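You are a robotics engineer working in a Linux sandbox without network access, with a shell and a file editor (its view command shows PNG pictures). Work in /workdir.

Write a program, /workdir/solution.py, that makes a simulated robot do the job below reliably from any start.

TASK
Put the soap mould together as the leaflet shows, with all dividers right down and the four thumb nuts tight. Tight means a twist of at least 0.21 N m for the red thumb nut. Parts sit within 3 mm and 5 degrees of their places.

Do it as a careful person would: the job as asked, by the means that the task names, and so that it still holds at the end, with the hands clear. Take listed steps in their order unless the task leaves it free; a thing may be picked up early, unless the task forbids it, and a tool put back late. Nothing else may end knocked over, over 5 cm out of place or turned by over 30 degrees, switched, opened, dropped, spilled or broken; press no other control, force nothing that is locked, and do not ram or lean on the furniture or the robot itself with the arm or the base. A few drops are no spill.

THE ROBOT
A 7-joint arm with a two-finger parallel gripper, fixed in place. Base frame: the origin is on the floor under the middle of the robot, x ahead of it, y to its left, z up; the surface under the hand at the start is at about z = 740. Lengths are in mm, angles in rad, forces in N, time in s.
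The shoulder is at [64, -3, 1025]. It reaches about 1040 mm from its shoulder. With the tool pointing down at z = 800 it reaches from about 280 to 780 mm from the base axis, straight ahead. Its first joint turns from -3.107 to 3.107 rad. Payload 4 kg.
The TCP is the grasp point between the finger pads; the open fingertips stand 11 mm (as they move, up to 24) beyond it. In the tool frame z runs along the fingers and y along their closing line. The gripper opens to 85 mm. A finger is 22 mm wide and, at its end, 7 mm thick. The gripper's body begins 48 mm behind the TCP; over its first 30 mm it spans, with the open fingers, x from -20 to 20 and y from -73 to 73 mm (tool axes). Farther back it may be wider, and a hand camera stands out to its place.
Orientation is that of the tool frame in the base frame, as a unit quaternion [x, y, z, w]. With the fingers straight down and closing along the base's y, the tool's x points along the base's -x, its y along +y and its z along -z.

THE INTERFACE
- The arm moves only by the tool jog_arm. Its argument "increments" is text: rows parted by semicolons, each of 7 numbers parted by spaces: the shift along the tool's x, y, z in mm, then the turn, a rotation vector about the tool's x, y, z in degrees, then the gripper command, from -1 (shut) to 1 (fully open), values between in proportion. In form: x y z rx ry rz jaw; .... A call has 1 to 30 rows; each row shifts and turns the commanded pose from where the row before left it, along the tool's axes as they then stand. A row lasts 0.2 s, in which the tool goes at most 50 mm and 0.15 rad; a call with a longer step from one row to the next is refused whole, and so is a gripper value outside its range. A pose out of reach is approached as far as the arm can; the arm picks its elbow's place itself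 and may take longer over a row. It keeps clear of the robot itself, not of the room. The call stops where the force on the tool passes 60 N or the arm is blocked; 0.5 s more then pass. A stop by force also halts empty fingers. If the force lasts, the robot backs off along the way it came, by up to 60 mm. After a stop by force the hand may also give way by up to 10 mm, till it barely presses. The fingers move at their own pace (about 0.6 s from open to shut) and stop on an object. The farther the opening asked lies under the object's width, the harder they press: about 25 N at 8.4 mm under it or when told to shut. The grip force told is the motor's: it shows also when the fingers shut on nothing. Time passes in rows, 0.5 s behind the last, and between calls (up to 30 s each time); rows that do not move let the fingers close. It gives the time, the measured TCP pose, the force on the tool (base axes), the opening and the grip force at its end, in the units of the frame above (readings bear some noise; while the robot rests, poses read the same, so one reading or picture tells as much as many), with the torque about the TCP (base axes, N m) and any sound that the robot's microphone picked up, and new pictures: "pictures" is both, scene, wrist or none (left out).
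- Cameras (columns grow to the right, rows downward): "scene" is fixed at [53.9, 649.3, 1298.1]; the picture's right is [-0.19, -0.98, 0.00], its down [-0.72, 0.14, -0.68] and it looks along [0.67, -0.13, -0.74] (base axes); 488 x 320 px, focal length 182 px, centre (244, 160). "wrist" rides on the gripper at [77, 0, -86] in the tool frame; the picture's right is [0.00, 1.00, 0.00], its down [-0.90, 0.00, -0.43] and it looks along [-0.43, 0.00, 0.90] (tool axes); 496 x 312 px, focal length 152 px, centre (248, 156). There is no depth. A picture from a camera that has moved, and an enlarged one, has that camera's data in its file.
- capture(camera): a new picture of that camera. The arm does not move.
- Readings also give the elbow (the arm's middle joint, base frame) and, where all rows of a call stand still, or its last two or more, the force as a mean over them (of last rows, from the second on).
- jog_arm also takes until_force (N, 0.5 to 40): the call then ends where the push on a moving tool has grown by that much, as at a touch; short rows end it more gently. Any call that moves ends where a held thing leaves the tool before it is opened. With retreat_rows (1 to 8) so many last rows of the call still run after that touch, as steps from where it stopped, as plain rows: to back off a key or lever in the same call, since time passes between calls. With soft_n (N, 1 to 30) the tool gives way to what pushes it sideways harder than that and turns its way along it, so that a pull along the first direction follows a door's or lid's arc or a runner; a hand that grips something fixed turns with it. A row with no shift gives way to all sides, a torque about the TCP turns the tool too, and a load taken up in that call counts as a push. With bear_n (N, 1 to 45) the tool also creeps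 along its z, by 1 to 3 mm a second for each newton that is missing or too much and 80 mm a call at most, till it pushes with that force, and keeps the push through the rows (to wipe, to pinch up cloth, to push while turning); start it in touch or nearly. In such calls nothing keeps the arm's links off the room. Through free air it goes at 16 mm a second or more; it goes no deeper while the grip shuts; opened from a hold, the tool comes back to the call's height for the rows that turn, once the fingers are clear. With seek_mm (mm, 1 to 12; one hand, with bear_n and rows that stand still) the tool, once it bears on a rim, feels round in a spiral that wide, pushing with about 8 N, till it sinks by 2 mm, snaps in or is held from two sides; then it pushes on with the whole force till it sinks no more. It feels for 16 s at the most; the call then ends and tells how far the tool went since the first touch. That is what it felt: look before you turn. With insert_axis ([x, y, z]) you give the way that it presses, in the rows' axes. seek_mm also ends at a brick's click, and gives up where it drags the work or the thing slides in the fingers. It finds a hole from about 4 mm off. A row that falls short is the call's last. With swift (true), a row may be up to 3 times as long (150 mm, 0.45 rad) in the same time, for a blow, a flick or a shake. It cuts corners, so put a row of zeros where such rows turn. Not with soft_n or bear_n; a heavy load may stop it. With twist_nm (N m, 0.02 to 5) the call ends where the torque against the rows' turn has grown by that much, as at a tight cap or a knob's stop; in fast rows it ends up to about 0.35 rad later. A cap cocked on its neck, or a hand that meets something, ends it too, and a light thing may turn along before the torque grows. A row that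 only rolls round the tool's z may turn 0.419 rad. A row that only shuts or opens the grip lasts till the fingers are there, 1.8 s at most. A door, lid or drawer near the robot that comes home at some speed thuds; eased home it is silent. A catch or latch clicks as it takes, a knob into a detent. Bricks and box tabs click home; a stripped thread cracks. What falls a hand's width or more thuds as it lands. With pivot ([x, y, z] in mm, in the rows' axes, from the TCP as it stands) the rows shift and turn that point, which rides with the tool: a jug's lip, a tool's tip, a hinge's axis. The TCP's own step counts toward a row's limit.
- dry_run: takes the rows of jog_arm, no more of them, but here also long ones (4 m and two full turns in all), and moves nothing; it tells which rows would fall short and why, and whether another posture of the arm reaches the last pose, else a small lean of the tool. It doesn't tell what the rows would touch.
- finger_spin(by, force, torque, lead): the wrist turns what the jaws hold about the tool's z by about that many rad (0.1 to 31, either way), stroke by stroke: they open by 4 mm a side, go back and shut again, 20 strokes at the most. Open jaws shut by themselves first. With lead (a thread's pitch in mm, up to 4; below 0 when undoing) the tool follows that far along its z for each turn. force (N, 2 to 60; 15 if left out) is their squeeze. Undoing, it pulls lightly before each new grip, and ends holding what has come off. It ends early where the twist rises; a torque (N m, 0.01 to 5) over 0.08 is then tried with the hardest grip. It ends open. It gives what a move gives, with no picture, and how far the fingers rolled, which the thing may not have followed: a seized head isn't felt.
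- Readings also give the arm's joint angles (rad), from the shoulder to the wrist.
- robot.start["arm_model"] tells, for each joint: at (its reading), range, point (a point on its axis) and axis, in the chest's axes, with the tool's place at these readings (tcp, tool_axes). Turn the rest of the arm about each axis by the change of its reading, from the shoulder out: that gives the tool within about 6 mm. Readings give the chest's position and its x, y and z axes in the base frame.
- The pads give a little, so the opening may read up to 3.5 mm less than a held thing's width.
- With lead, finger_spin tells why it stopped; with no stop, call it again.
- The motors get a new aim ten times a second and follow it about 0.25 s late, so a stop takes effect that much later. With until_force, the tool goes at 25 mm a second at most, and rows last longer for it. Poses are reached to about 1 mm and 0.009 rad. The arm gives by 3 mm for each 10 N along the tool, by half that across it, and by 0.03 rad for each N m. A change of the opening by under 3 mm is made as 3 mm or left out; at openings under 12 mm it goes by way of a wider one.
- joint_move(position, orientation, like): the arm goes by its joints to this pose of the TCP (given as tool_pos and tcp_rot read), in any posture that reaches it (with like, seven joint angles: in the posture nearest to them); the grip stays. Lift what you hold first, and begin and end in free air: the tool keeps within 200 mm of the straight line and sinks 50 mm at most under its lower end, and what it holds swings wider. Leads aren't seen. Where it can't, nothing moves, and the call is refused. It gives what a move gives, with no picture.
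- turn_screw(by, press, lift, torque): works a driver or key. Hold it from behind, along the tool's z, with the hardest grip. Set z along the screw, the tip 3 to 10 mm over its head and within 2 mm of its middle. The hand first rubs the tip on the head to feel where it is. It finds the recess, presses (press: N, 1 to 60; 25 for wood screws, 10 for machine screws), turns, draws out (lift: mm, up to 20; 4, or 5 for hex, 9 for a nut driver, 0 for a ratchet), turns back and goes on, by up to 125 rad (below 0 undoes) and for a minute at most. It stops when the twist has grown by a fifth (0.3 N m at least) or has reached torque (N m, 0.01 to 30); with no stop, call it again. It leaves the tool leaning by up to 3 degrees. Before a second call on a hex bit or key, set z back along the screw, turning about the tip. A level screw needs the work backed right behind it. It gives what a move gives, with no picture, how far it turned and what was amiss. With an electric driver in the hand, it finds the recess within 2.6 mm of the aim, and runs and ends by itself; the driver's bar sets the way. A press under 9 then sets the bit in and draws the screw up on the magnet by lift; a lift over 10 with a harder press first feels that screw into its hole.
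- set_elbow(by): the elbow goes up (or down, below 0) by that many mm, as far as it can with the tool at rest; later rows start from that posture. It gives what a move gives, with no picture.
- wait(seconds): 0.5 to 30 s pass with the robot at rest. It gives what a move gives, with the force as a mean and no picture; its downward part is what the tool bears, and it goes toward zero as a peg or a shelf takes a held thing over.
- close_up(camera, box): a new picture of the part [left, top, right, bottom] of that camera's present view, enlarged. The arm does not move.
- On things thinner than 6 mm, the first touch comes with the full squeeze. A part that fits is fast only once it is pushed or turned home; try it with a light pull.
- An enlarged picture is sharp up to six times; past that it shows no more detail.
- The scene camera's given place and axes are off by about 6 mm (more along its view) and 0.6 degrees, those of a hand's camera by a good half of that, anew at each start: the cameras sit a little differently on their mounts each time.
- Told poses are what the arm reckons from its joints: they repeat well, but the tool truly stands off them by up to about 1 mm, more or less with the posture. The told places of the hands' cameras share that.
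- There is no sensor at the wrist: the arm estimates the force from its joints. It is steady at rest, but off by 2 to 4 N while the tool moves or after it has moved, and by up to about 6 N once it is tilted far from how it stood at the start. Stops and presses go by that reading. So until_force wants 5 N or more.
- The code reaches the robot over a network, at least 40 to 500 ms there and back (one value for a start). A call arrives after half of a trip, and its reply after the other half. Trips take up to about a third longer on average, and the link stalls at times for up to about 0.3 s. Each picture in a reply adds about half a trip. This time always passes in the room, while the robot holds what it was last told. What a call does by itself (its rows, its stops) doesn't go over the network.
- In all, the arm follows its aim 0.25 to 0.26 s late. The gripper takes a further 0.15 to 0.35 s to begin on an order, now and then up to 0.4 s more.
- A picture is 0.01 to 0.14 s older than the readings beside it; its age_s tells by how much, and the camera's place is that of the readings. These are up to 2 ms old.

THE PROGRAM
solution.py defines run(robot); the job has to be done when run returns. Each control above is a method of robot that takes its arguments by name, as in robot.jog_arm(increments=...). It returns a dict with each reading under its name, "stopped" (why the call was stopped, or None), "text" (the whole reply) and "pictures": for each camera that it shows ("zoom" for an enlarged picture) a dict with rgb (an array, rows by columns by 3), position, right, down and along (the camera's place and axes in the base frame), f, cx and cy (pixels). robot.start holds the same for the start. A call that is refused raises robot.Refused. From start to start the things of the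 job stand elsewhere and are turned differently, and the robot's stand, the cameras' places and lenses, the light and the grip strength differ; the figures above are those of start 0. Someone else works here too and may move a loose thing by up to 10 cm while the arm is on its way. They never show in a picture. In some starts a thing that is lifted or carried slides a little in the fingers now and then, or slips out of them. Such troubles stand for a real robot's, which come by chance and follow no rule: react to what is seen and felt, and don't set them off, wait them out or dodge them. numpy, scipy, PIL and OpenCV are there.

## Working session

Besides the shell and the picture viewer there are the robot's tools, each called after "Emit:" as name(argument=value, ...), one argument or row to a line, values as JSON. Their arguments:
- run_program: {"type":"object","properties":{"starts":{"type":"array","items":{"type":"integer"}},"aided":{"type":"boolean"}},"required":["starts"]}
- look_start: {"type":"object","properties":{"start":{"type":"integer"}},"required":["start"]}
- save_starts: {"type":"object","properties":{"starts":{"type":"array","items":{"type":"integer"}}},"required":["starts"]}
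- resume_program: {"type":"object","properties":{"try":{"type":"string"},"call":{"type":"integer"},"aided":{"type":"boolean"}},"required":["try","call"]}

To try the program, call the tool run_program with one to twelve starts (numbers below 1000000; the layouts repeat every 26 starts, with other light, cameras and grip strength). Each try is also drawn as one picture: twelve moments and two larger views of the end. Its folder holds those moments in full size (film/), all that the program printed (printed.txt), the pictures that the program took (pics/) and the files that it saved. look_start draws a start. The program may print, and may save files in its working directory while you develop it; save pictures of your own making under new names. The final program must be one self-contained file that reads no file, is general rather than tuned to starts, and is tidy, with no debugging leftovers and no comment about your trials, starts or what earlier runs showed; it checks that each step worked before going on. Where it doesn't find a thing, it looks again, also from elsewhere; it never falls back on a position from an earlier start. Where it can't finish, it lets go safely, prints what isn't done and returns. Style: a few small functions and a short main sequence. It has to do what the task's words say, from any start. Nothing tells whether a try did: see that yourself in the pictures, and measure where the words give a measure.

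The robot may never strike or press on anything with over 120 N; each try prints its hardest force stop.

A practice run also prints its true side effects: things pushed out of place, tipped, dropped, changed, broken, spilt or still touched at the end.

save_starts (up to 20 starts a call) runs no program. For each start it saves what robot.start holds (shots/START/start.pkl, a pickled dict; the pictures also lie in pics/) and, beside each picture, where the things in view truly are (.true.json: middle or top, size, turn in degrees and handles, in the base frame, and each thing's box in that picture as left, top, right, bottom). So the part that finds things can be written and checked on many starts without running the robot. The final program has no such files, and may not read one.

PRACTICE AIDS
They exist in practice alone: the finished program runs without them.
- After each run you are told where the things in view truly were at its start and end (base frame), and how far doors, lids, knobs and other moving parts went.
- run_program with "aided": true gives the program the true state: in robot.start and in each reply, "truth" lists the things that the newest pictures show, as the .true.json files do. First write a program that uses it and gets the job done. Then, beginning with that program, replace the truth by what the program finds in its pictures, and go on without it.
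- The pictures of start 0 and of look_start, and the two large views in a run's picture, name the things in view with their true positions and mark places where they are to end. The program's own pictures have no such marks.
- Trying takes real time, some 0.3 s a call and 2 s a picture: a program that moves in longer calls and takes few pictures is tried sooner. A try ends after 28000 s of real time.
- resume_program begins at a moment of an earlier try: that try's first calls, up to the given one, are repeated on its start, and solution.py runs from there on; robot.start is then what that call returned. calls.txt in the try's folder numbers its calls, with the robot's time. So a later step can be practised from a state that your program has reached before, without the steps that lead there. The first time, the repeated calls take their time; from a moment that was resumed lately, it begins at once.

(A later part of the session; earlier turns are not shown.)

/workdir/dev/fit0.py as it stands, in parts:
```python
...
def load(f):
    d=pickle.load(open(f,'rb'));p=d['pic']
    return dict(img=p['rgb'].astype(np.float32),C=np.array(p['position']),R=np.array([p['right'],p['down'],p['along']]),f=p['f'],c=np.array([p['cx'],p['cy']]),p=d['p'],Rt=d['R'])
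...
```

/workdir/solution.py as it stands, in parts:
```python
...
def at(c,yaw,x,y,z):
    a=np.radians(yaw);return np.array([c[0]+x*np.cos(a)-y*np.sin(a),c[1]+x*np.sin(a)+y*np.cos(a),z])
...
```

```bash
cd /workdir; mkdir -p src; cat > src/10_geom.py <<'E'
"""Assembles the soap mould: long walls, short walls, white and blue dividers, clamp bars, thumb nuts.

Poses are 4 x 4 matrices in the base frame (mm). A part's frame lies in the middle of its top face,
x along its length and z up; a wall's grooves are on its +y side.
"""
import itertools

import cv2
import numpy as np
from scipy.ndimage import gaussian_filter1d
from scipy.spatial.transform import Rotation

DEG = np.pi / 180


class Trouble(Exception):
    """A step did not work out."""


# ---------------------------------------------------------------- poses

def shift(x=0.0, y=0.0, z=0.0):
    pose = np.eye(4)
    pose[:3, 3] = x, y, z
    return pose


def turn(x=0.0, y=0.0, z=0.0):
    pose = np.eye(4)
    pose[:3, :3] = Rotation.from_rotvec([x, y, z]).as_matrix()
    return pose


def twist(six):
    return shift(*six[:3]) @ turn(*six[3:])


def gap(a, b):
    """Shift and rotation vector that lead from pose a to pose b, in a's axes."""
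    step = inv(a) @ b
    return np.r_[step[:3, 3], Rotation.from_matrix(step[:3, :3]).as_rotvec()]


def blend(a, b, share):
    return a @ twist(gap(a, b) * share)


def apply(pose, points):
    return np.asarray(points, float) @ pose[:3, :3].T + pose[:3, 3]


def heading(pose):
    return np.arctan2(pose[1, 0], pose[0, 0])


def wrap(angle):
    return (angle + np.pi) % (2 * np.pi) - np.pi


def raised(pose, height):
    return shift(z=height) @ pose


inv, norm = np.linalg.inv, np.linalg.norm
DOWN = turn(x=np.pi)
HALF_TURN = turn(z=np.pi)

E
cat > src/30_arm.py <<'E'

# ---------------------------------------------------------------- the arm

class Arm:
    """Moves the tool to absolute poses and keeps track of the pose that the robot is aiming at."""

    def __init__(self, robot):
        self.robot = robot
        self.read(robot.start)
        self.aim, self.samples, self.jaw = self.pose, 1, 85.0
        model = robot.start["arm_model"]
        joints = np.array(model["point"]) + robot.start["chest position"]
        self.shoulder = np.r_[joints[0, :2], joints[1, 2]]
        self.hand_length = norm(joints[5] - robot.start["chest position"] - model["tcp"])
        upper, fore = norm(joints[3] - joints[1]), norm(joints[5] - joints[3])
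        folded = np.sqrt(upper ** 2 + fore ** 2 + 2 * upper * fore * np.cos(model["range"][3][1]))
        self.span = folded + 8, upper + fore - 3

    def read(self, reply):
        self.reply = reply
        self.pose = shift(*reply["tool_pos"]) @ turn(*Rotation.from_quat(reply["tcp_rot"]).as_rotvec())
        self.width = reply["grip_width"]
        self.force = np.array(reply["force"])

    def resync(self):
        self.aim, self.samples = self.pose, 1

    def excess(self, pose):
        """How far the wrist would lie beyond (+) or inside (-) its reach at this tool pose."""
        distance = norm(apply(pose, [0, 0, -self.hand_length]) - self.shoulder)
        return distance - np.clip(distance, *self.span)

    def bearing(self, point):
        return np.arctan2(point[1] - self.shoulder[1], point[0] - self.shoulder[0])

    def in_reach(self, pose, pivot=None):
        """The pose, leant about the pivot as little as brings it into reach."""
        pivot = pose[:3, 3] if pivot is None else pivot
        about = shift(*pivot) @ turn(z=self.bearing(pivot))
        side = np.sign(self.excess(pose))
        for _ in range(200):
            if self.excess(pose) * side <= 0:
                break
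            pose = about @ turn(y=-side * 0.25 * DEG) @ inv(about) @ pose
        return pose

    def follow(self, poses, step=40.0, free=True, **options):
        """Goes through the poses in straight lines. Returns whether a force ended the move."""
        path = [self.aim]
        for pose in poses:
            start, six = path[-1], gap(path[-1], pose)
            count = int(max(norm(six[:3]) / step, norm(six[3:]) / 0.13)) + 1
            path += [blend(start, pose, (i + 1) / count) for i in range(count)]
        path += [path[-1]] * 2
        for first in range(0, len(path) - 1, 30):
            leg = path[first:first + 31]
            rows = [np.r_[gap(a, b) / [1, 1, 1, DEG, DEG, DEG], self.jaw / 42.5 - 1] for a, b in zip(leg, leg[1:])]
            text = ";".join(" ".join(f"{value:.4f}" for value in row) for row in rows)
            self.read(self.robot.jog_arm(increments=text, **options))
            if self.reply["stopped"]:
                self.stopped_on(leg)
                return True
            self.aim = leg[-1]
        if "bear_n" in options or "soft_n" in options:
            self.resync()
        elif free:
            self.samples = min(self.samples + 1, 8)
            missed = norm(gap(self.aim, self.pose)[:3]) > 2.5
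            self.aim = blend(self.aim, self.pose, 1 if missed else 1 / self.samples)
        return False

    def stopped_on(self, leg):
        """After a touch the robot aims at the place on its path that it has got to."""
        if "as much as was asked" not in self.reply["stopped"]:
            return self.resync()
        fine = [blend(a, b, share) for a, b in zip(leg, leg[1:]) for share in np.linspace(0, 1, 21)]
        self.aim = min(fine, key=lambda pose: norm(gap(pose, self.pose) * [1, 1, 1, 50, 50, 50]))

    def go(self, *poses, **options):
        """A move through free air."""
        if self.follow(poses, **options):
            raise Trouble("the arm was stopped: " + self.reply["stopped"])

    def feel(self, *poses, force=7.0, step=3.0):
        """A slow move that ends at a touch. Returns whether it touched."""
        return self.follow(poses, step, free=False, until_force=force)

    def grip(self, opening):
        self.jaw = float(np.clip(opening, 0, 85))
        self.read(self.robot.jog_arm(increments=f"0 0 0 0 0 0 {self.jaw / 42.5 - 1:.4f}"))

    def polar(self, pose):
        """Radius, bearing, height, heading against the bearing, and lean of a tool pose."""
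        bearing = self.bearing(pose[:3, 3])
        axis = np.cross([0, 0, -1], pose[:3, 2])
        lean = axis * np.arctan2(norm(axis), -pose[2, 2]) / max(norm(axis), 1e-9)
        facing = wrap(heading(turn(*-lean) @ pose) - bearing)
        radius = norm(pose[:2, 3] - self.shoulder[:2])
        return np.r_[radius, bearing, pose[2, 3], facing, apply(turn(z=-bearing), lean)]

    def cartesian(self, polar):
        radius, bearing, height, facing = polar[:4]
        place = shift(*self.shoulder[:2]) @ turn(z=bearing) @ shift(radius, 0, height)
        return place @ turn(*polar[4:]) @ turn(z=facing) @ DOWN

    def route(self, goal, height, radius=np.inf):
        """Poses that rise to the height, swing round the shoulder within the radius and come down at the goal."""
        start, end = self.polar(self.aim), self.polar(goal)
        roll = self.reply["joint angles"][6]
        start[3] = roll + wrap(start[3] - roll)
        corners = [start, start.copy(), start.copy(), end.copy(), end.copy(), end]
        for corner in corners[1:5]:
            corner[2] = max(corner[2], height)
        for corner in corners[2:4]:
            corner[0] = min(corner[0], radius)
        poses = []
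        for a, b in zip(corners, corners[1:]):
            count = int(np.ceil(norm((b - a) * [1, max(a[0], b[0]), 1, 280, 280, 280, 280]) / 35))
            poses += [self.in_reach(self.cartesian(a + (b - a) * (i + 1) / count)) for i in range(count)]
        return poses or [goal]

E
cat > src/40_camera.py <<'E'

# ---------------------------------------------------------------- pictures

def camera_pose(picture):
    pose = shift(*picture["position"])
    axes = np.column_stack([picture["right"], picture["down"], picture["along"]])
    pose[:3, :3] = Rotation.from_matrix(axes).as_matrix()
    return pose


class View:
    """One picture, with the poses of the camera and of the hand that it was taken with."""

    def __init__(self, picture, tool=None, mount=None, opening=0.0):
        self.image = np.asarray(picture["rgb"])
        self.focal, self.centre = picture["f"], np.array([picture["cx"], picture["cy"]])
        self.tool, self.opening = tool, opening
        self.pose = camera_pose(picture) if tool is None else tool @ mount

    def project(self, points):
        local = apply(inv(self.pose), points)
        depth = np.maximum(local[..., 2], 1e-3)
        return self.centre + self.focal * local[..., :2] / depth[..., None], depth

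    def contains(self, pixels, margin=2):
        return ((pixels > margin) & (pixels < np.array(self.image.shape[1::-1]) - margin)).all(-1)

    def colours(self, pixels):
        where = (pixels - 0.5).astype(np.float32)
        return cv2.remap(self.image.astype(np.float32), where, None, cv2.INTER_LINEAR, borderMode=cv2.BORDER_REPLICATE)


class Camera:
    """The wrist camera. Its mount starts as told and is corrected by calibration."""

    def __init__(self, arm):
        self.arm, self.picture = arm, arm.robot.start["pictures"]["wrist"]
        self.told_mount = self.mount = inv(arm.pose) @ camera_pose(self.picture)

    def tile(self, box):
        picture = self.arm.robot.close_up(camera="wrist", box=[int(edge) for edge in box])["pictures"]["zoom"]
        return View(picture, camera_pose(picture) @ inv(self.told_mount), self.mount, self.arm.width)

    def shoot(self, points, zoom):
        """Enlarged pictures that together cover those of the points that are in the camera's field."""
        whole = View(self.picture, self.arm.pose, self.mount)
        pixels = whole.project(points)[0]
        pixels = pixels[whole.contains(pixels)]
        if not len(pixels):
            return []
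        full = np.array(whole.image.shape[1::-1])
        size = np.round(full / zoom)
        low, high = np.maximum(pixels.min(0) - 6, 0), np.minimum(pixels.max(0) + 6, full)
        counts = np.ceil((high - low) / size).astype(int)
        first = np.clip((low + high - counts * size) / 2, 0, np.maximum(full - counts * size, 0))
        corners = [np.minimum(np.round(first + size * cell), full - size) for cell in np.ndindex(*counts)]
        return [self.tile(np.r_[corner, corner + size]) for corner in corners
                if ((pixels > corner) & (pixels < corner + size)).all(1).sum() >= 3]

E
cat > dev/collect.py <<'E'
import pickle
def run(robot):
    arm=Arm(robot);cam=Camera(arm)
    b=[t for t in robot.start['truth'] if t['name']=='soap mould board'][0]
    a0=arm.bearing(b['centre']);out=dict(survey=[],cal=[],truth={},start=robot.start)
    def note(r):
        for t in r.get('truth',[]): out['truth'][(t['name'],tuple(t['centre']))]=t
    note(robot.start)
    oc=robot.close_up
    def cu(**k):
        r=oc(**k);note(r);return r
    robot.close_up=cu
    B=shift(*b['centre'][:2],760)@turn(z=b['yaw']*DEG)
    pts=apply(B,[[x,y,0] for x in np.linspace(-140,140,9) for y in np.linspace(-100,100,9)])
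    for facing,lean,h in ((-130,0,250),(-45,0,200),(45,0,250),(130,0,200),(0,-30,230),(-90,15,200)):
        t=shift(*B[:3,3])@turn(z=a0+facing*DEG)@turn(y=lean*DEG)@shift(-45,0,h-60)@DOWN
        t=arm.in_reach(t,B[:3,3])
        arm.go(*arm.route(t,900));out['cal']+=cam.shoot(pts,2)
        print(facing,arm.reply['joint angles'],np.round(gap(t,arm.pose)[:3],1),arm.reply['elbow'])
    for radius,lean,turns in ((380,0,(-42,0,42)),(620,-15,(42,14,-14,-42))):
        for d in turns:
            t=arm.in_reach(arm.cartesian([radius,a0+d*DEG,1085,0,0,lean*DEG,0]))
            arm.go(*arm.route(t,1085))
            out['survey']+=[cam.tile([u,v,u+165,v+104]) for u in (83,248) for v in (0,104)]
            print(radius,d,arm.reply['joint angles'],np.round(gap(t,arm.pose)[:3],1),arm.reply['elbow'])
    for k in('cal','survey'): out[k]=[v.__dict__ for v in out[k]]
    out['mount']=cam.told_mount
    pickle.dump(out,open('survey.pkl','wb'))
E
cat src/10* src/30* src/40* dev/collect.py > solution.py
```

```text
(no output)
```

Emit:
run_program(
  starts=[7,6],
  aided=true,
)

```text
start 7: the program ran to its end; ended at 31 s after 54 calls; force stops 0; side effects: none; picture: runs/010_start7/film.png
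truly, at the start (base frame, mm): soap mould board middle [576.0, 317.0, 788.0], turned -50.0 degrees; long mould wall middle [458.0, 761.0, 765.0], turned -37.0 degrees; short mould wall middle [300.0, 534.0, 765.0], turned -37.0 degrees; long mould wall middle [345.0, 565.0, 765.0], turned 131.0 degrees; short mould wall middle [286.0, 451.0, 765.0], turned -44.0 degrees; white divider middle [810.0, 144.0, 772.0], turned -52.0 degrees; blue divider middle [750.0, 97.0, 772.0], turned -52.0 degrees; clamp bar middle [261.0, 353.0, 746.0], turned -23.0 degrees; white divider middle [840.0, 167.0, 772.0], turned -52.0 degrees; blue divider middle [780.0, 121.0, 772.0], turned -52.0 degrees; clamp bar middle [679.0, -24.0, 746.0], turned 26.0 degrees; red thumb nut middle [332.0, 234.0, 748.0], turned 90.0 degrees; red thumb nut middle [427.0, 262.0, 748.0], turned -21.0 degrees; red thumb nut middle [377.0, 163.0, 748.0], turned 4.0 degrees; red thumb nut middle [486.0, 166.0, 748.0], turned -106.0 degrees
truly, at the end (base frame, mm): soap mould board middle [576.0, 317.0, 788.0], turned -50.0 degrees; long mould wall middle [458.0, 761.0, 765.0], turned -37.0 degrees; short mould wall middle [300.0, 534.0, 765.0], turned -37.0 degrees; long mould wall middle [345.0, 565.0, 765.0], turned 131.0 degrees; short mould wall middle [286.0, 451.0, 765.0], turned -44.0 degrees; white divider middle [810.0, 144.0, 772.0], turned -52.0 degrees; clamp bar middle [261.0, 353.0, 746.0], turned -23.0 degrees; white divider middle [840.0, 167.0, 772.0], turned -52.0 degrees; clamp bar middle [679.0, -24.0, 746.0], turned 26.0 degrees; red thumb nut middle [332.0, 234.0, 748.0], turned 90.0 degrees; red thumb nut middle [427.0, 262.0, 748.0], turned -21.0 degrees; red thumb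 nut middle [377.0, 163.0, 748.0], turned 4.0 degrees; red thumb nut middle [486.0, 166.0, 748.0], turned -106.0 degrees; soap mould leaflet middle [781.0, 474.0, 873.0], turned -38.0 degrees; divider holder middle [795.0, 132.0, 751.0], turned -52.0 degrees
-130 [3.06, -1.1, 1.569, 1.084, 1.152, 1.78, -1.607] [111.6 -17.2 -34.7] [432.1, -19.0, 1220.9]
-45 [3.063, -1.103, 1.573, 1.091, 1.15, 1.775, -1.604] [ 65.6  62.8 -81.3] [432.1, -18.0, 1219.8]
45 [3.06, -1.103, 1.595, 1.126, 1.136, 1.735, -1.005] [-12.7  15.6 -21.4] [431.9, -19.2, 1220.0]
130 [3.058, -1.045, 1.721, 1.124, 1.033, 1.655, -0.838] [ 21.4 -55.4 -68.4] [420.8, -17.0, 1241.0]
0 [2.763, -0.948, 1.658, 2.215, 1.663, 1.007, -1.429] [-0.2 -0.8  0.4] [379.0, -114.1, 1275.0]
-90 [3.06, -1.232, 1.627, 1.127, 1.026, 1.531, -2.033] [ 0.9  3.  -0.4] [453.8, -19.9, 1170.8]
380 -42 [3.061, -1.155, 1.714, 1.108, 0.918, 1.501, -1.997] [  64.2 -406.2  158.7] [442.1, -17.9, 1199.9]
380 0 [3.061, -1.164, 1.66, 1.089, 0.953, 1.548, -2.009] [221.5  -2.9 146.3] [444.0, -18.3, 1196.8]
380 42 [3.058, -1.152, 1.653, 1.077, 0.942, 1.555, -2.009] [ 68.6 402.2 136.2] [440.8, -19.9, 1202.1]
620 42 [3.061, -1.141, 1.651, 1.063, 0.937, 1.567, -2.011] [-198.9  403.2   80. ] [439.9, -18.0, 1205.8]
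620 14 [3.063, -1.134, 1.649, 1.044, 0.932, 1.583, -2.002] [-65.  147.8 108.8] [437.9, -16.9, 1208.0]
620 -14 [3.058, -1.114, 1.669, 1.049, 0.908, 1.567, -1.991] [ -62.3 -143.8  103.3] [434.1, -19.0, 1217.0]
620 -42 [3.06, -1.105, 1.665, 1.033, 0.904, 1.581, -1.984] [-191.5 -401.2   61.9] [433.0, -17.9, 1219.1]

start 6: the program ran to its end; ended at 49 s after 53 calls; force stops 0; side effects: none; picture: runs/010_start6/film.png
truly, at the start (base frame, mm): soap mould board middle [526.0, -85.0, 788.0], turned -85.0 degrees; long mould wall middle [685.0, 230.0, 765.0], turned -81.0 degrees; short mould wall middle [576.0, 220.0, 765.0], turned -79.0 degrees; long mould wall middle [529.0, 253.0, 765.0], turned -91.0 degrees; short mould wall middle [463.0, 193.0, 765.0], turned -118.0 degrees; white divider middle [499.0, -396.0, 772.0], turned -84.0 degrees; blue divider middle [423.0, -404.0, 772.0], turned -84.0 degrees; clamp bar middle [341.0, 246.0, 746.0], turned -111.0 degrees; white divider middle [537.0, -392.0, 772.0], turned -84.0 degrees; blue divider middle [461.0, -400.0, 772.0], turned -84.0 degrees; clamp bar middle [344.0, -315.0, 746.0], turned -90.0 degrees; red thumb nut middle [272.0, 36.0, 748.0], turned 75.0 degrees; red thumb nut middle [360.0, 52.0, 748.0], turned -96.0 degrees; red thumb nut middle [354.0, -169.0, 748.0], turned 89.0 degrees; red thumb nut middle [304.0, -180.0, 748.0], turned -25.0 degrees; soap mould leaflet middle [762.0, -216.0, 873.0], turned -88.0 degrees
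truly, at the end (base frame, mm): soap mould board middle [526.0, -85.0, 788.0], turned -85.0 degrees; long mould wall middle [685.0, 230.0, 765.0], turned -81.0 degrees; short mould wall middle [576.0, 220.0, 765.0], turned -79.0 degrees; long mould wall middle [529.0, 253.0, 765.0], turned -91.0 degrees; short mould wall middle [463.0, 193.0, 765.0], turned -118.0 degrees; white divider middle [499.0, -396.0, 772.0], turned -84.0 degrees; blue divider middle [423.0, -404.0, 772.0], turned -84.0 degrees; clamp bar middle [341.0, 246.0, 746.0], turned -111.0 degrees; white divider middle [537.0, -392.0, 772.0], turned -84.0 degrees; blue divider middle [461.0, -400.0, 772.0], turned -84.0 degrees; clamp bar middle [344.0, -315.0, 746.0], turned -90.0 degrees; red thumb nut middle [272.0, 36.0, 748.0], turned 75.0 degrees; red thumb nut middle [360.0, 52.0, 748.0], turned -96.0 degrees; red thumb nut middle [354.0, -169.0, 748.0], turned 89.0 degrees; red thumb nut middle [304.0, -180.0, 748.0], turned -25.0 degrees; divider holder middle [480.0, -398.0, 751.0], turned -84.0 degrees
-130 [0.22, 0.576, 0.555, 1.457, -0.316, 1.203, -2.07] [0.6 0.3 0.3] [287.9, 44.0, 1375.8]
-45 [0.017, 0.473, 0.183, 1.747, -0.101, 0.929, -0.756] [ 0.1  0.3 -0.7] [252.8, -2.1, 1399.0]
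45 [-0.372, 0.419, -0.173, 1.653, 0.086, 1.08, 0.775] [-0.  -0.1 -1.6] [215.9, -67.2, 1410.0]
130 [-0.559, 0.656, -0.51, 1.511, 0.346, 1.066, 2.054] [ 0.6  0.  -0.5] [271.9, -139.9, 1360.0]
0 [-0.202, 0.147, -0.017, 2.499, -0.14, 0.012, 0.141] [-0.3 -0.4 -0.8] [119.0, -17.9, 1440.9]
-90 [-0.124, 0.555, 0.319, 1.635, -0.478, 1.082, -1.103] [-0.3  0.2  0.4] [280.9, -32.9, 1380.9]
380 -42 [-0.574, 0.162, 0.417, 1.566, -0.07, 1.428, 0.08] [-0.4  0.3 -0.2] [116.0, -42.9, 1440.0]
380 0 [-0.126, 0.162, 0.07, 1.553, -0.012, 1.428, 0.016] [-0.8 -0.3 -0.6] [127.0, -14.0, 1440.0]
380 42 [0.323, 0.176, -0.274, 1.545, 0.047, 1.426, -0.049] [-0.2 -0.4 -0.5] [129.9, 17.9, 1439.1]
620 42 [0.438, 0.581, -0.239, 0.984, 0.157, 1.328, -0.089] [ 0.  -0.3 -0.1] [270.0, 92.2, 1377.0]
620 14 [0.01, 0.571, -0.103, 0.988, 0.063, 1.323, -0.03] [ 0.4 -0.  -0. ] [287.1, -2.9, 1379.1]
620 -14 [-0.41, 0.565, 0.04, 0.991, -0.03, 1.323, 0.019] [0.1 0.4 0.3] [265.2, -94.9, 1380.2]
620 -42 [-0.841, 0.562, 0.15, 1.004, -0.094, 1.319, 0.058] [-0.7 -0.   0.5] [206.1, -171.1, 1380.0]
```

```bash
df -h /workdir | tail -1; du -sh /workdir/runs/* | tail -2
```

```text
/dev/vda        252G  1.6G   80G   2% /
31M	/workdir/runs/010_start6
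29M	/workdir/runs/010_start7
```

```bash
cd /workdir; python3 -c "
import pickle
for s in range(26):
    st=pickle.load(open(f'shots/{s}/start.pkl','rb'));print(s,st['joint angles'],st['elbow'])
"; cat runs/010_start7/calls.txt | head -5
```

```text
0 [0.929, 0.262, 0.01, 1.428, -0.002, 1.452, 2.222] [130.0, 83.9, 1430.9]
1 [1.056, 0.286, -0.045, 1.412, 0.014, 1.445, 2.04] [123.0, 100.1, 1428.9]
2 [1.501, 0.133, -0.031, 1.511, 0.003, 1.496, 1.607] [68.9, 55.1, 1441.9]
3 [-0.234, 0.511, -0.93, 1.211, 0.403, 1.602, 2.525] [254.0, -55.0, 1393.9]
4 [-0.173, 0.489, 0.588, 1.37, -0.269, 1.363, -2.379] [257.0, -41.1, 1395.1]
5 [0.037, 0.265, -0.572, 1.372, 0.143, 1.546, 2.546] [167.0, -2.0, 1432.1]
6 [0.154, 0.37, 0.805, 1.48, -0.269, 1.405, -2.478] [216.0, 16.8, 1415.1]
7 [2.159, -0.73, 1.393, 1.513, 0.73, 1.731, 2.457] [222.0, -224.0, 1342.1]
8 [0.904, 0.283, 0.005, 1.396, -0.003, 1.463, 2.244] [137.2, 89.1, 1429.1]
9 [2.225, -0.784, 1.349, 1.538, 0.775, 1.751, 2.351] [246.1, -226.1, 1326.9]
10 [1.4, 0.115, -0.01, 1.51, 0.002, 1.518, 1.73] [73.0, 46.0, 1443.0]
11 [0.312, 0.23, 0.679, 1.496, -0.145, 1.466, -2.773] [157.1, 24.0, 1434.0]
12 [0.461, 0.471, -0.237, 1.222, 0.108, 1.463, 2.456] [232.0, 79.0, 1400.9]
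13 [1.08, 0.279, -0.017, 1.384, 0.005, 1.477, 2.046] [119.0, 100.0, 1429.0]
14 [0.239, 0.497, -0.469, 1.326, 0.222, 1.368, 2.435] [253.8, 40.9, 1396.0]
15 [-0.534, 0.4, -1.072, 1.6, 0.358, 1.354, 2.56] [192.0, -88.2, 1415.0]
16 [2.213, -0.77, 1.456, 1.557, 0.768, 1.66, 2.424] [241.0, -224.1, 1331.1]
17 [-0.424, 0.428, -1.199, 1.403, 0.398, 1.574, 2.402] [210.0, -77.8, 1410.1]
18 [1.599, 0.351, 0.052, 1.333, -0.017, 1.457, 1.595] [61.0, 145.0, 1419.8]
19 [0.206, 0.325, 0.529, 1.429, -0.164, 1.431, -2.819] [195.0, 22.1, 1423.3]
20 [0.129, 0.229, 0.436, 1.574, -0.098, 1.36, -2.831] [157.9, 7.0, 1434.0]
21 [1.333, 0.318, 0.023, 1.417, -0.005, 1.407, 1.829] [96.2, 127.1, 1424.0]
22 [-0.735, 0.686, -1.611, 1.484, 0.689, 1.663, 2.33] [245.8, -184.0, 1353.9]
23 [-0.185, 0.48, 0.602, 1.319, -0.267, 1.422, -2.368] [253.1, -43.0, 1396.1]
24 [0.534, 0.276, -0.215, 1.59, 0.061, 1.281, 2.382] [161.2, 53.0, 1430.0]
25 [-1.087, 0.255, 0.068, 1.4, -0.017, 1.489, -1.986] [103.9, -96.9, 1431.9]
1 6.6 s jog_arm
2 8.5 s jog_arm
3 8.6 s close_up
4 8.9 s close_up
5 9.8 s jog_arm
```

```bash
cd /workdir; python3 - <<'E'
s=open('src/30_arm.py').read()
s=s.replace('''    def polar(self, pose):''','''    def straighten(self):
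        """Takes the plain elbow-up posture, with the empty hand high above the table."""
        bearing, facing = self.bearing(self.pose[:3, 3]), np.clip(self.reply["joint angles"][6], -2.2, 2.2)
        for radius, height in ((380, 1090), (330, 1150), (450, 1120)):
            home = self.cartesian([radius, bearing, height, facing, 0, 0, 0])
            try:
                self.read(self.robot.joint_move(position=home[:3, 3].tolist(),
                                                orientation=Rotation.from_matrix(home[:3, :3]).as_quat().tolist(),
                                                like=[float(bearing), 0.2, 0, 1.5, 0, 1.4, float(facing)]))
                break
            except self.robot.Refused:
                self.read(self.robot.set_elbow(by=150))
        self.resync()

    def polar(self, pose):''')
open('src/30_arm.py','w').write(s)
s=open('dev/collect.py').read()
s=s.replace("    B=shift","    arm.straighten();print(arm.reply['joint angles'],arm.reply['stopped'])\n    B=shift")
s=s.replace("print(facing,arm.reply['joint angles'],np.round(gap(t,arm.pose)[:3],1),arm.reply['elbow'])","chk(t)").replace("print(radius,d,arm.reply['joint angles'],np.round(gap(t,arm.pose)[:3],1),arm.reply['elbow'])","chk(t)")
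s=s.replace("    note(robot.start)","    note(robot.start)\n    def chk(t):\n        if norm(gap(t,arm.pose)[:3])>2: print('short',gap(t,arm.pose).round(1),arm.reply['joint angles'])")
open('dev/collect.py','w').write(s)
E
cat src/10* src/30* src/40* dev/collect.py > solution.py
```

```text
(no output)
```

Emit:
run_program(
  starts=[7,9,16],
  aided=true,
)

```text
start 7: the program ran to its end; ended at 65 s after 54 calls; force stops 0; side effects: none; picture: runs/011_start7/film.png
truly, at the start (base frame, mm): soap mould board middle [576.0, 317.0, 788.0], turned -50.0 degrees; long mould wall middle [458.0, 761.0, 765.0], turned -37.0 degrees; short mould wall middle [300.0, 534.0, 765.0], turned -37.0 degrees; long mould wall middle [345.0, 565.0, 765.0], turned 131.0 degrees; short mould wall middle [286.0, 451.0, 765.0], turned -44.0 degrees; white divider middle [810.0, 144.0, 772.0], turned -52.0 degrees; blue divider middle [750.0, 97.0, 772.0], turned -52.0 degrees; clamp bar middle [261.0, 353.0, 746.0], turned -23.0 degrees; white divider middle [840.0, 167.0, 772.0], turned -52.0 degrees; blue divider middle [780.0, 121.0, 772.0], turned -52.0 degrees; clamp bar middle [679.0, -24.0, 746.0], turned 26.0 degrees; red thumb nut middle [332.0, 234.0, 748.0], turned 90.0 degrees; red thumb nut middle [427.0, 262.0, 748.0], turned -21.0 degrees; red thumb nut middle [377.0, 163.0, 748.0], turned 4.0 degrees; red thumb nut middle [486.0, 166.0, 748.0], turned -106.0 degrees
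truly, at the end (base frame, mm): soap mould board middle [576.0, 317.0, 788.0], turned -50.0 degrees; long mould wall middle [458.0, 761.0, 765.0], turned -37.0 degrees; short mould wall middle [300.0, 534.0, 765.0], turned -37.0 degrees; long mould wall middle [345.0, 565.0, 765.0], turned 131.0 degrees; short mould wall middle [286.0, 451.0, 765.0], turned -44.0 degrees; white divider middle [810.0, 144.0, 772.0], turned -52.0 degrees; blue divider middle [750.0, 97.0, 772.0], turned -52.0 degrees; clamp bar middle [261.0, 353.0, 746.0], turned -23.0 degrees; white divider middle [840.0, 167.0, 772.0], turned -52.0 degrees; blue divider middle [780.0, 121.0, 772.0], turned -52.0 degrees; clamp bar middle [679.0, -24.0, 746.0], turned 26.0 degrees; red thumb nut middle [332.0, 234.0, 748.0], turned 90.0 degrees; red thumb nut middle [427.0, 262.0, 748.0], turned -21.0 degrees; red thumb nut middle [377.0, 163.0, 748.0], turned 4.0 degrees; red thumb nut middle [486.0, 166.0, 748.0], turned -106.0 degrees; divider holder middle [795.0, 132.0, 751.0], turned -52.0 degrees
[-0.07, 0.166, -0.01, 1.536, 0.003, 1.442, 2.196] None

start 9: the program ran to its end; ended at 67 s after 58 calls; force stops 0; side effects: none; picture: runs/011_start9/film.png
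truly, at the start (base frame, mm): soap mould board middle [458.0, 480.0, 788.0], turned -45.0 degrees; long mould wall middle [285.0, 756.0, 765.0], turned -47.0 degrees; short mould wall middle [233.0, 613.0, 765.0], turned -39.0 degrees; long mould wall middle [224.0, 728.0, 765.0], turned -51.0 degrees; short mould wall middle [187.0, 552.0, 765.0], turned -47.0 degrees; white divider middle [711.0, 280.0, 772.0], turned -37.0 degrees; blue divider middle [666.0, 219.0, 772.0], turned -37.0 degrees; clamp bar middle [148.0, 505.0, 746.0], turned 133.0 degrees; white divider middle [734.0, 311.0, 772.0], turned -37.0 degrees; blue divider middle [688.0, 250.0, 772.0], turned -37.0 degrees; clamp bar middle [508.0, 127.0, 746.0], turned 176.0 degrees; red thumb nut middle [241.0, 344.0, 748.0], turned 59.0 degrees; red thumb nut middle [325.0, 333.0, 748.0], turned -62.0 degrees; red thumb nut middle [298.0, 265.0, 748.0], turned -20.0 degrees; red thumb nut middle [366.0, 228.0, 748.0], turned 138.0 degrees
truly, at the end (base frame, mm): soap mould board middle [458.0, 480.0, 788.0], turned -45.0 degrees; long mould wall middle [285.0, 756.0, 765.0], turned -47.0 degrees; short mould wall middle [233.0, 613.0, 765.0], turned -39.0 degrees; long mould wall middle [224.0, 728.0, 765.0], turned -51.0 degrees; short mould wall middle [187.0, 552.0, 765.0], turned -47.0 degrees; white divider middle [711.0, 280.0, 772.0], turned -37.0 degrees; blue divider middle [666.0, 219.0, 772.0], turned -37.0 degrees; clamp bar middle [148.0, 505.0, 746.0], turned 133.0 degrees; white divider middle [734.0, 311.0, 772.0], turned -37.0 degrees; blue divider middle [688.0, 250.0, 772.0], turned -37.0 degrees; clamp bar middle [508.0, 127.0, 746.0], turned 176.0 degrees; red thumb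 nut middle [241.0, 344.0, 748.0], turned 59.0 degrees; red thumb nut middle [325.0, 333.0, 748.0], turned -62.0 degrees; red thumb nut middle [298.0, 265.0, 748.0], turned -20.0 degrees; red thumb nut middle [366.0, 228.0, 748.0], turned 138.0 degrees; divider holder middle [700.0, 265.0, 751.0], turned -37.0 degrees
[0.012, 0.161, 0.024, 1.543, -0.002, 1.435, 2.199] None
short [-1.2  3.6 -3.3 -0.  -0.  -0. ] [1.087, 0.949, 0.513, 0.696, -0.417, 1.566, -2.152]
short [-2.4  0.9  0.5  0.  -0.   0. ] [0.218, 0.56, 0.161, 1.009, -0.108, 1.321, 0.065]

start 16: the program ran to its end; ended at 76 s after 58 calls; force stops 0; side effects: none; picture: runs/011_start16/film.png
truly, at the start (base frame, mm): soap mould board middle [427.0, 441.0, 788.0], turned -45.0 degrees; long mould wall middle [260.0, 764.0, 765.0], turned -40.0 degrees; short mould wall middle [190.0, 575.0, 765.0], turned -44.0 degrees; long mould wall middle [212.0, 688.0, 765.0], turned -36.0 degrees; short mould wall middle [149.0, 509.0, 765.0], turned -42.0 degrees; white divider middle [670.0, 193.0, 772.0], turned -46.0 degrees; blue divider middle [615.0, 140.0, 772.0], turned -46.0 degrees; clamp bar middle [68.0, 478.0, 746.0], turned -62.0 degrees; white divider middle [697.0, 219.0, 772.0], turned -46.0 degrees; blue divider middle [643.0, 166.0, 772.0], turned -46.0 degrees; clamp bar middle [261.0, 252.0, 746.0], turned -44.0 degrees; red thumb nut middle [246.0, 376.0, 748.0], turned -136.0 degrees; red thumb nut middle [200.0, 396.0, 748.0], turned -64.0 degrees; red thumb nut middle [408.0, 227.0, 748.0], turned 35.0 degrees; red thumb nut middle [378.0, 136.0, 748.0], turned 102.0 degrees; divider holder middle [656.0, 179.0, 751.0], turned -46.0 degrees
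truly, at the end (base frame, mm): soap mould board middle [427.0, 441.0, 788.0], turned -45.0 degrees; long mould wall middle [260.0, 764.0, 765.0], turned -40.0 degrees; short mould wall middle [190.0, 575.0, 765.0], turned -44.0 degrees; long mould wall middle [212.0, 688.0, 765.0], turned -36.0 degrees; short mould wall middle [149.0, 509.0, 765.0], turned -42.0 degrees; white divider middle [670.0, 193.0, 772.0], turned -46.0 degrees; blue divider middle [615.0, 140.0, 772.0], turned -46.0 degrees; clamp bar middle [68.0, 478.0, 746.0], turned -62.0 degrees; white divider middle [697.0, 219.0, 772.0], turned -46.0 degrees; blue divider middle [643.0, 166.0, 772.0], turned -46.0 degrees; clamp bar middle [261.0, 252.0, 746.0], turned -44.0 degrees; red thumb nut middle [246.0, 376.0, 748.0], turned -136.0 degrees; red thumb nut middle [200.0, 396.0, 748.0], turned -64.0 degrees; red thumb nut middle [408.0, 227.0, 748.0], turned 35.0 degrees; red thumb nut middle [378.0, 136.0, 748.0], turned 102.0 degrees; divider holder middle [656.0, 179.0, 751.0], turned -46.0 degrees
[-0.019, 0.162, 0.026, 1.536, -0.005, 1.442, 2.21] None
```

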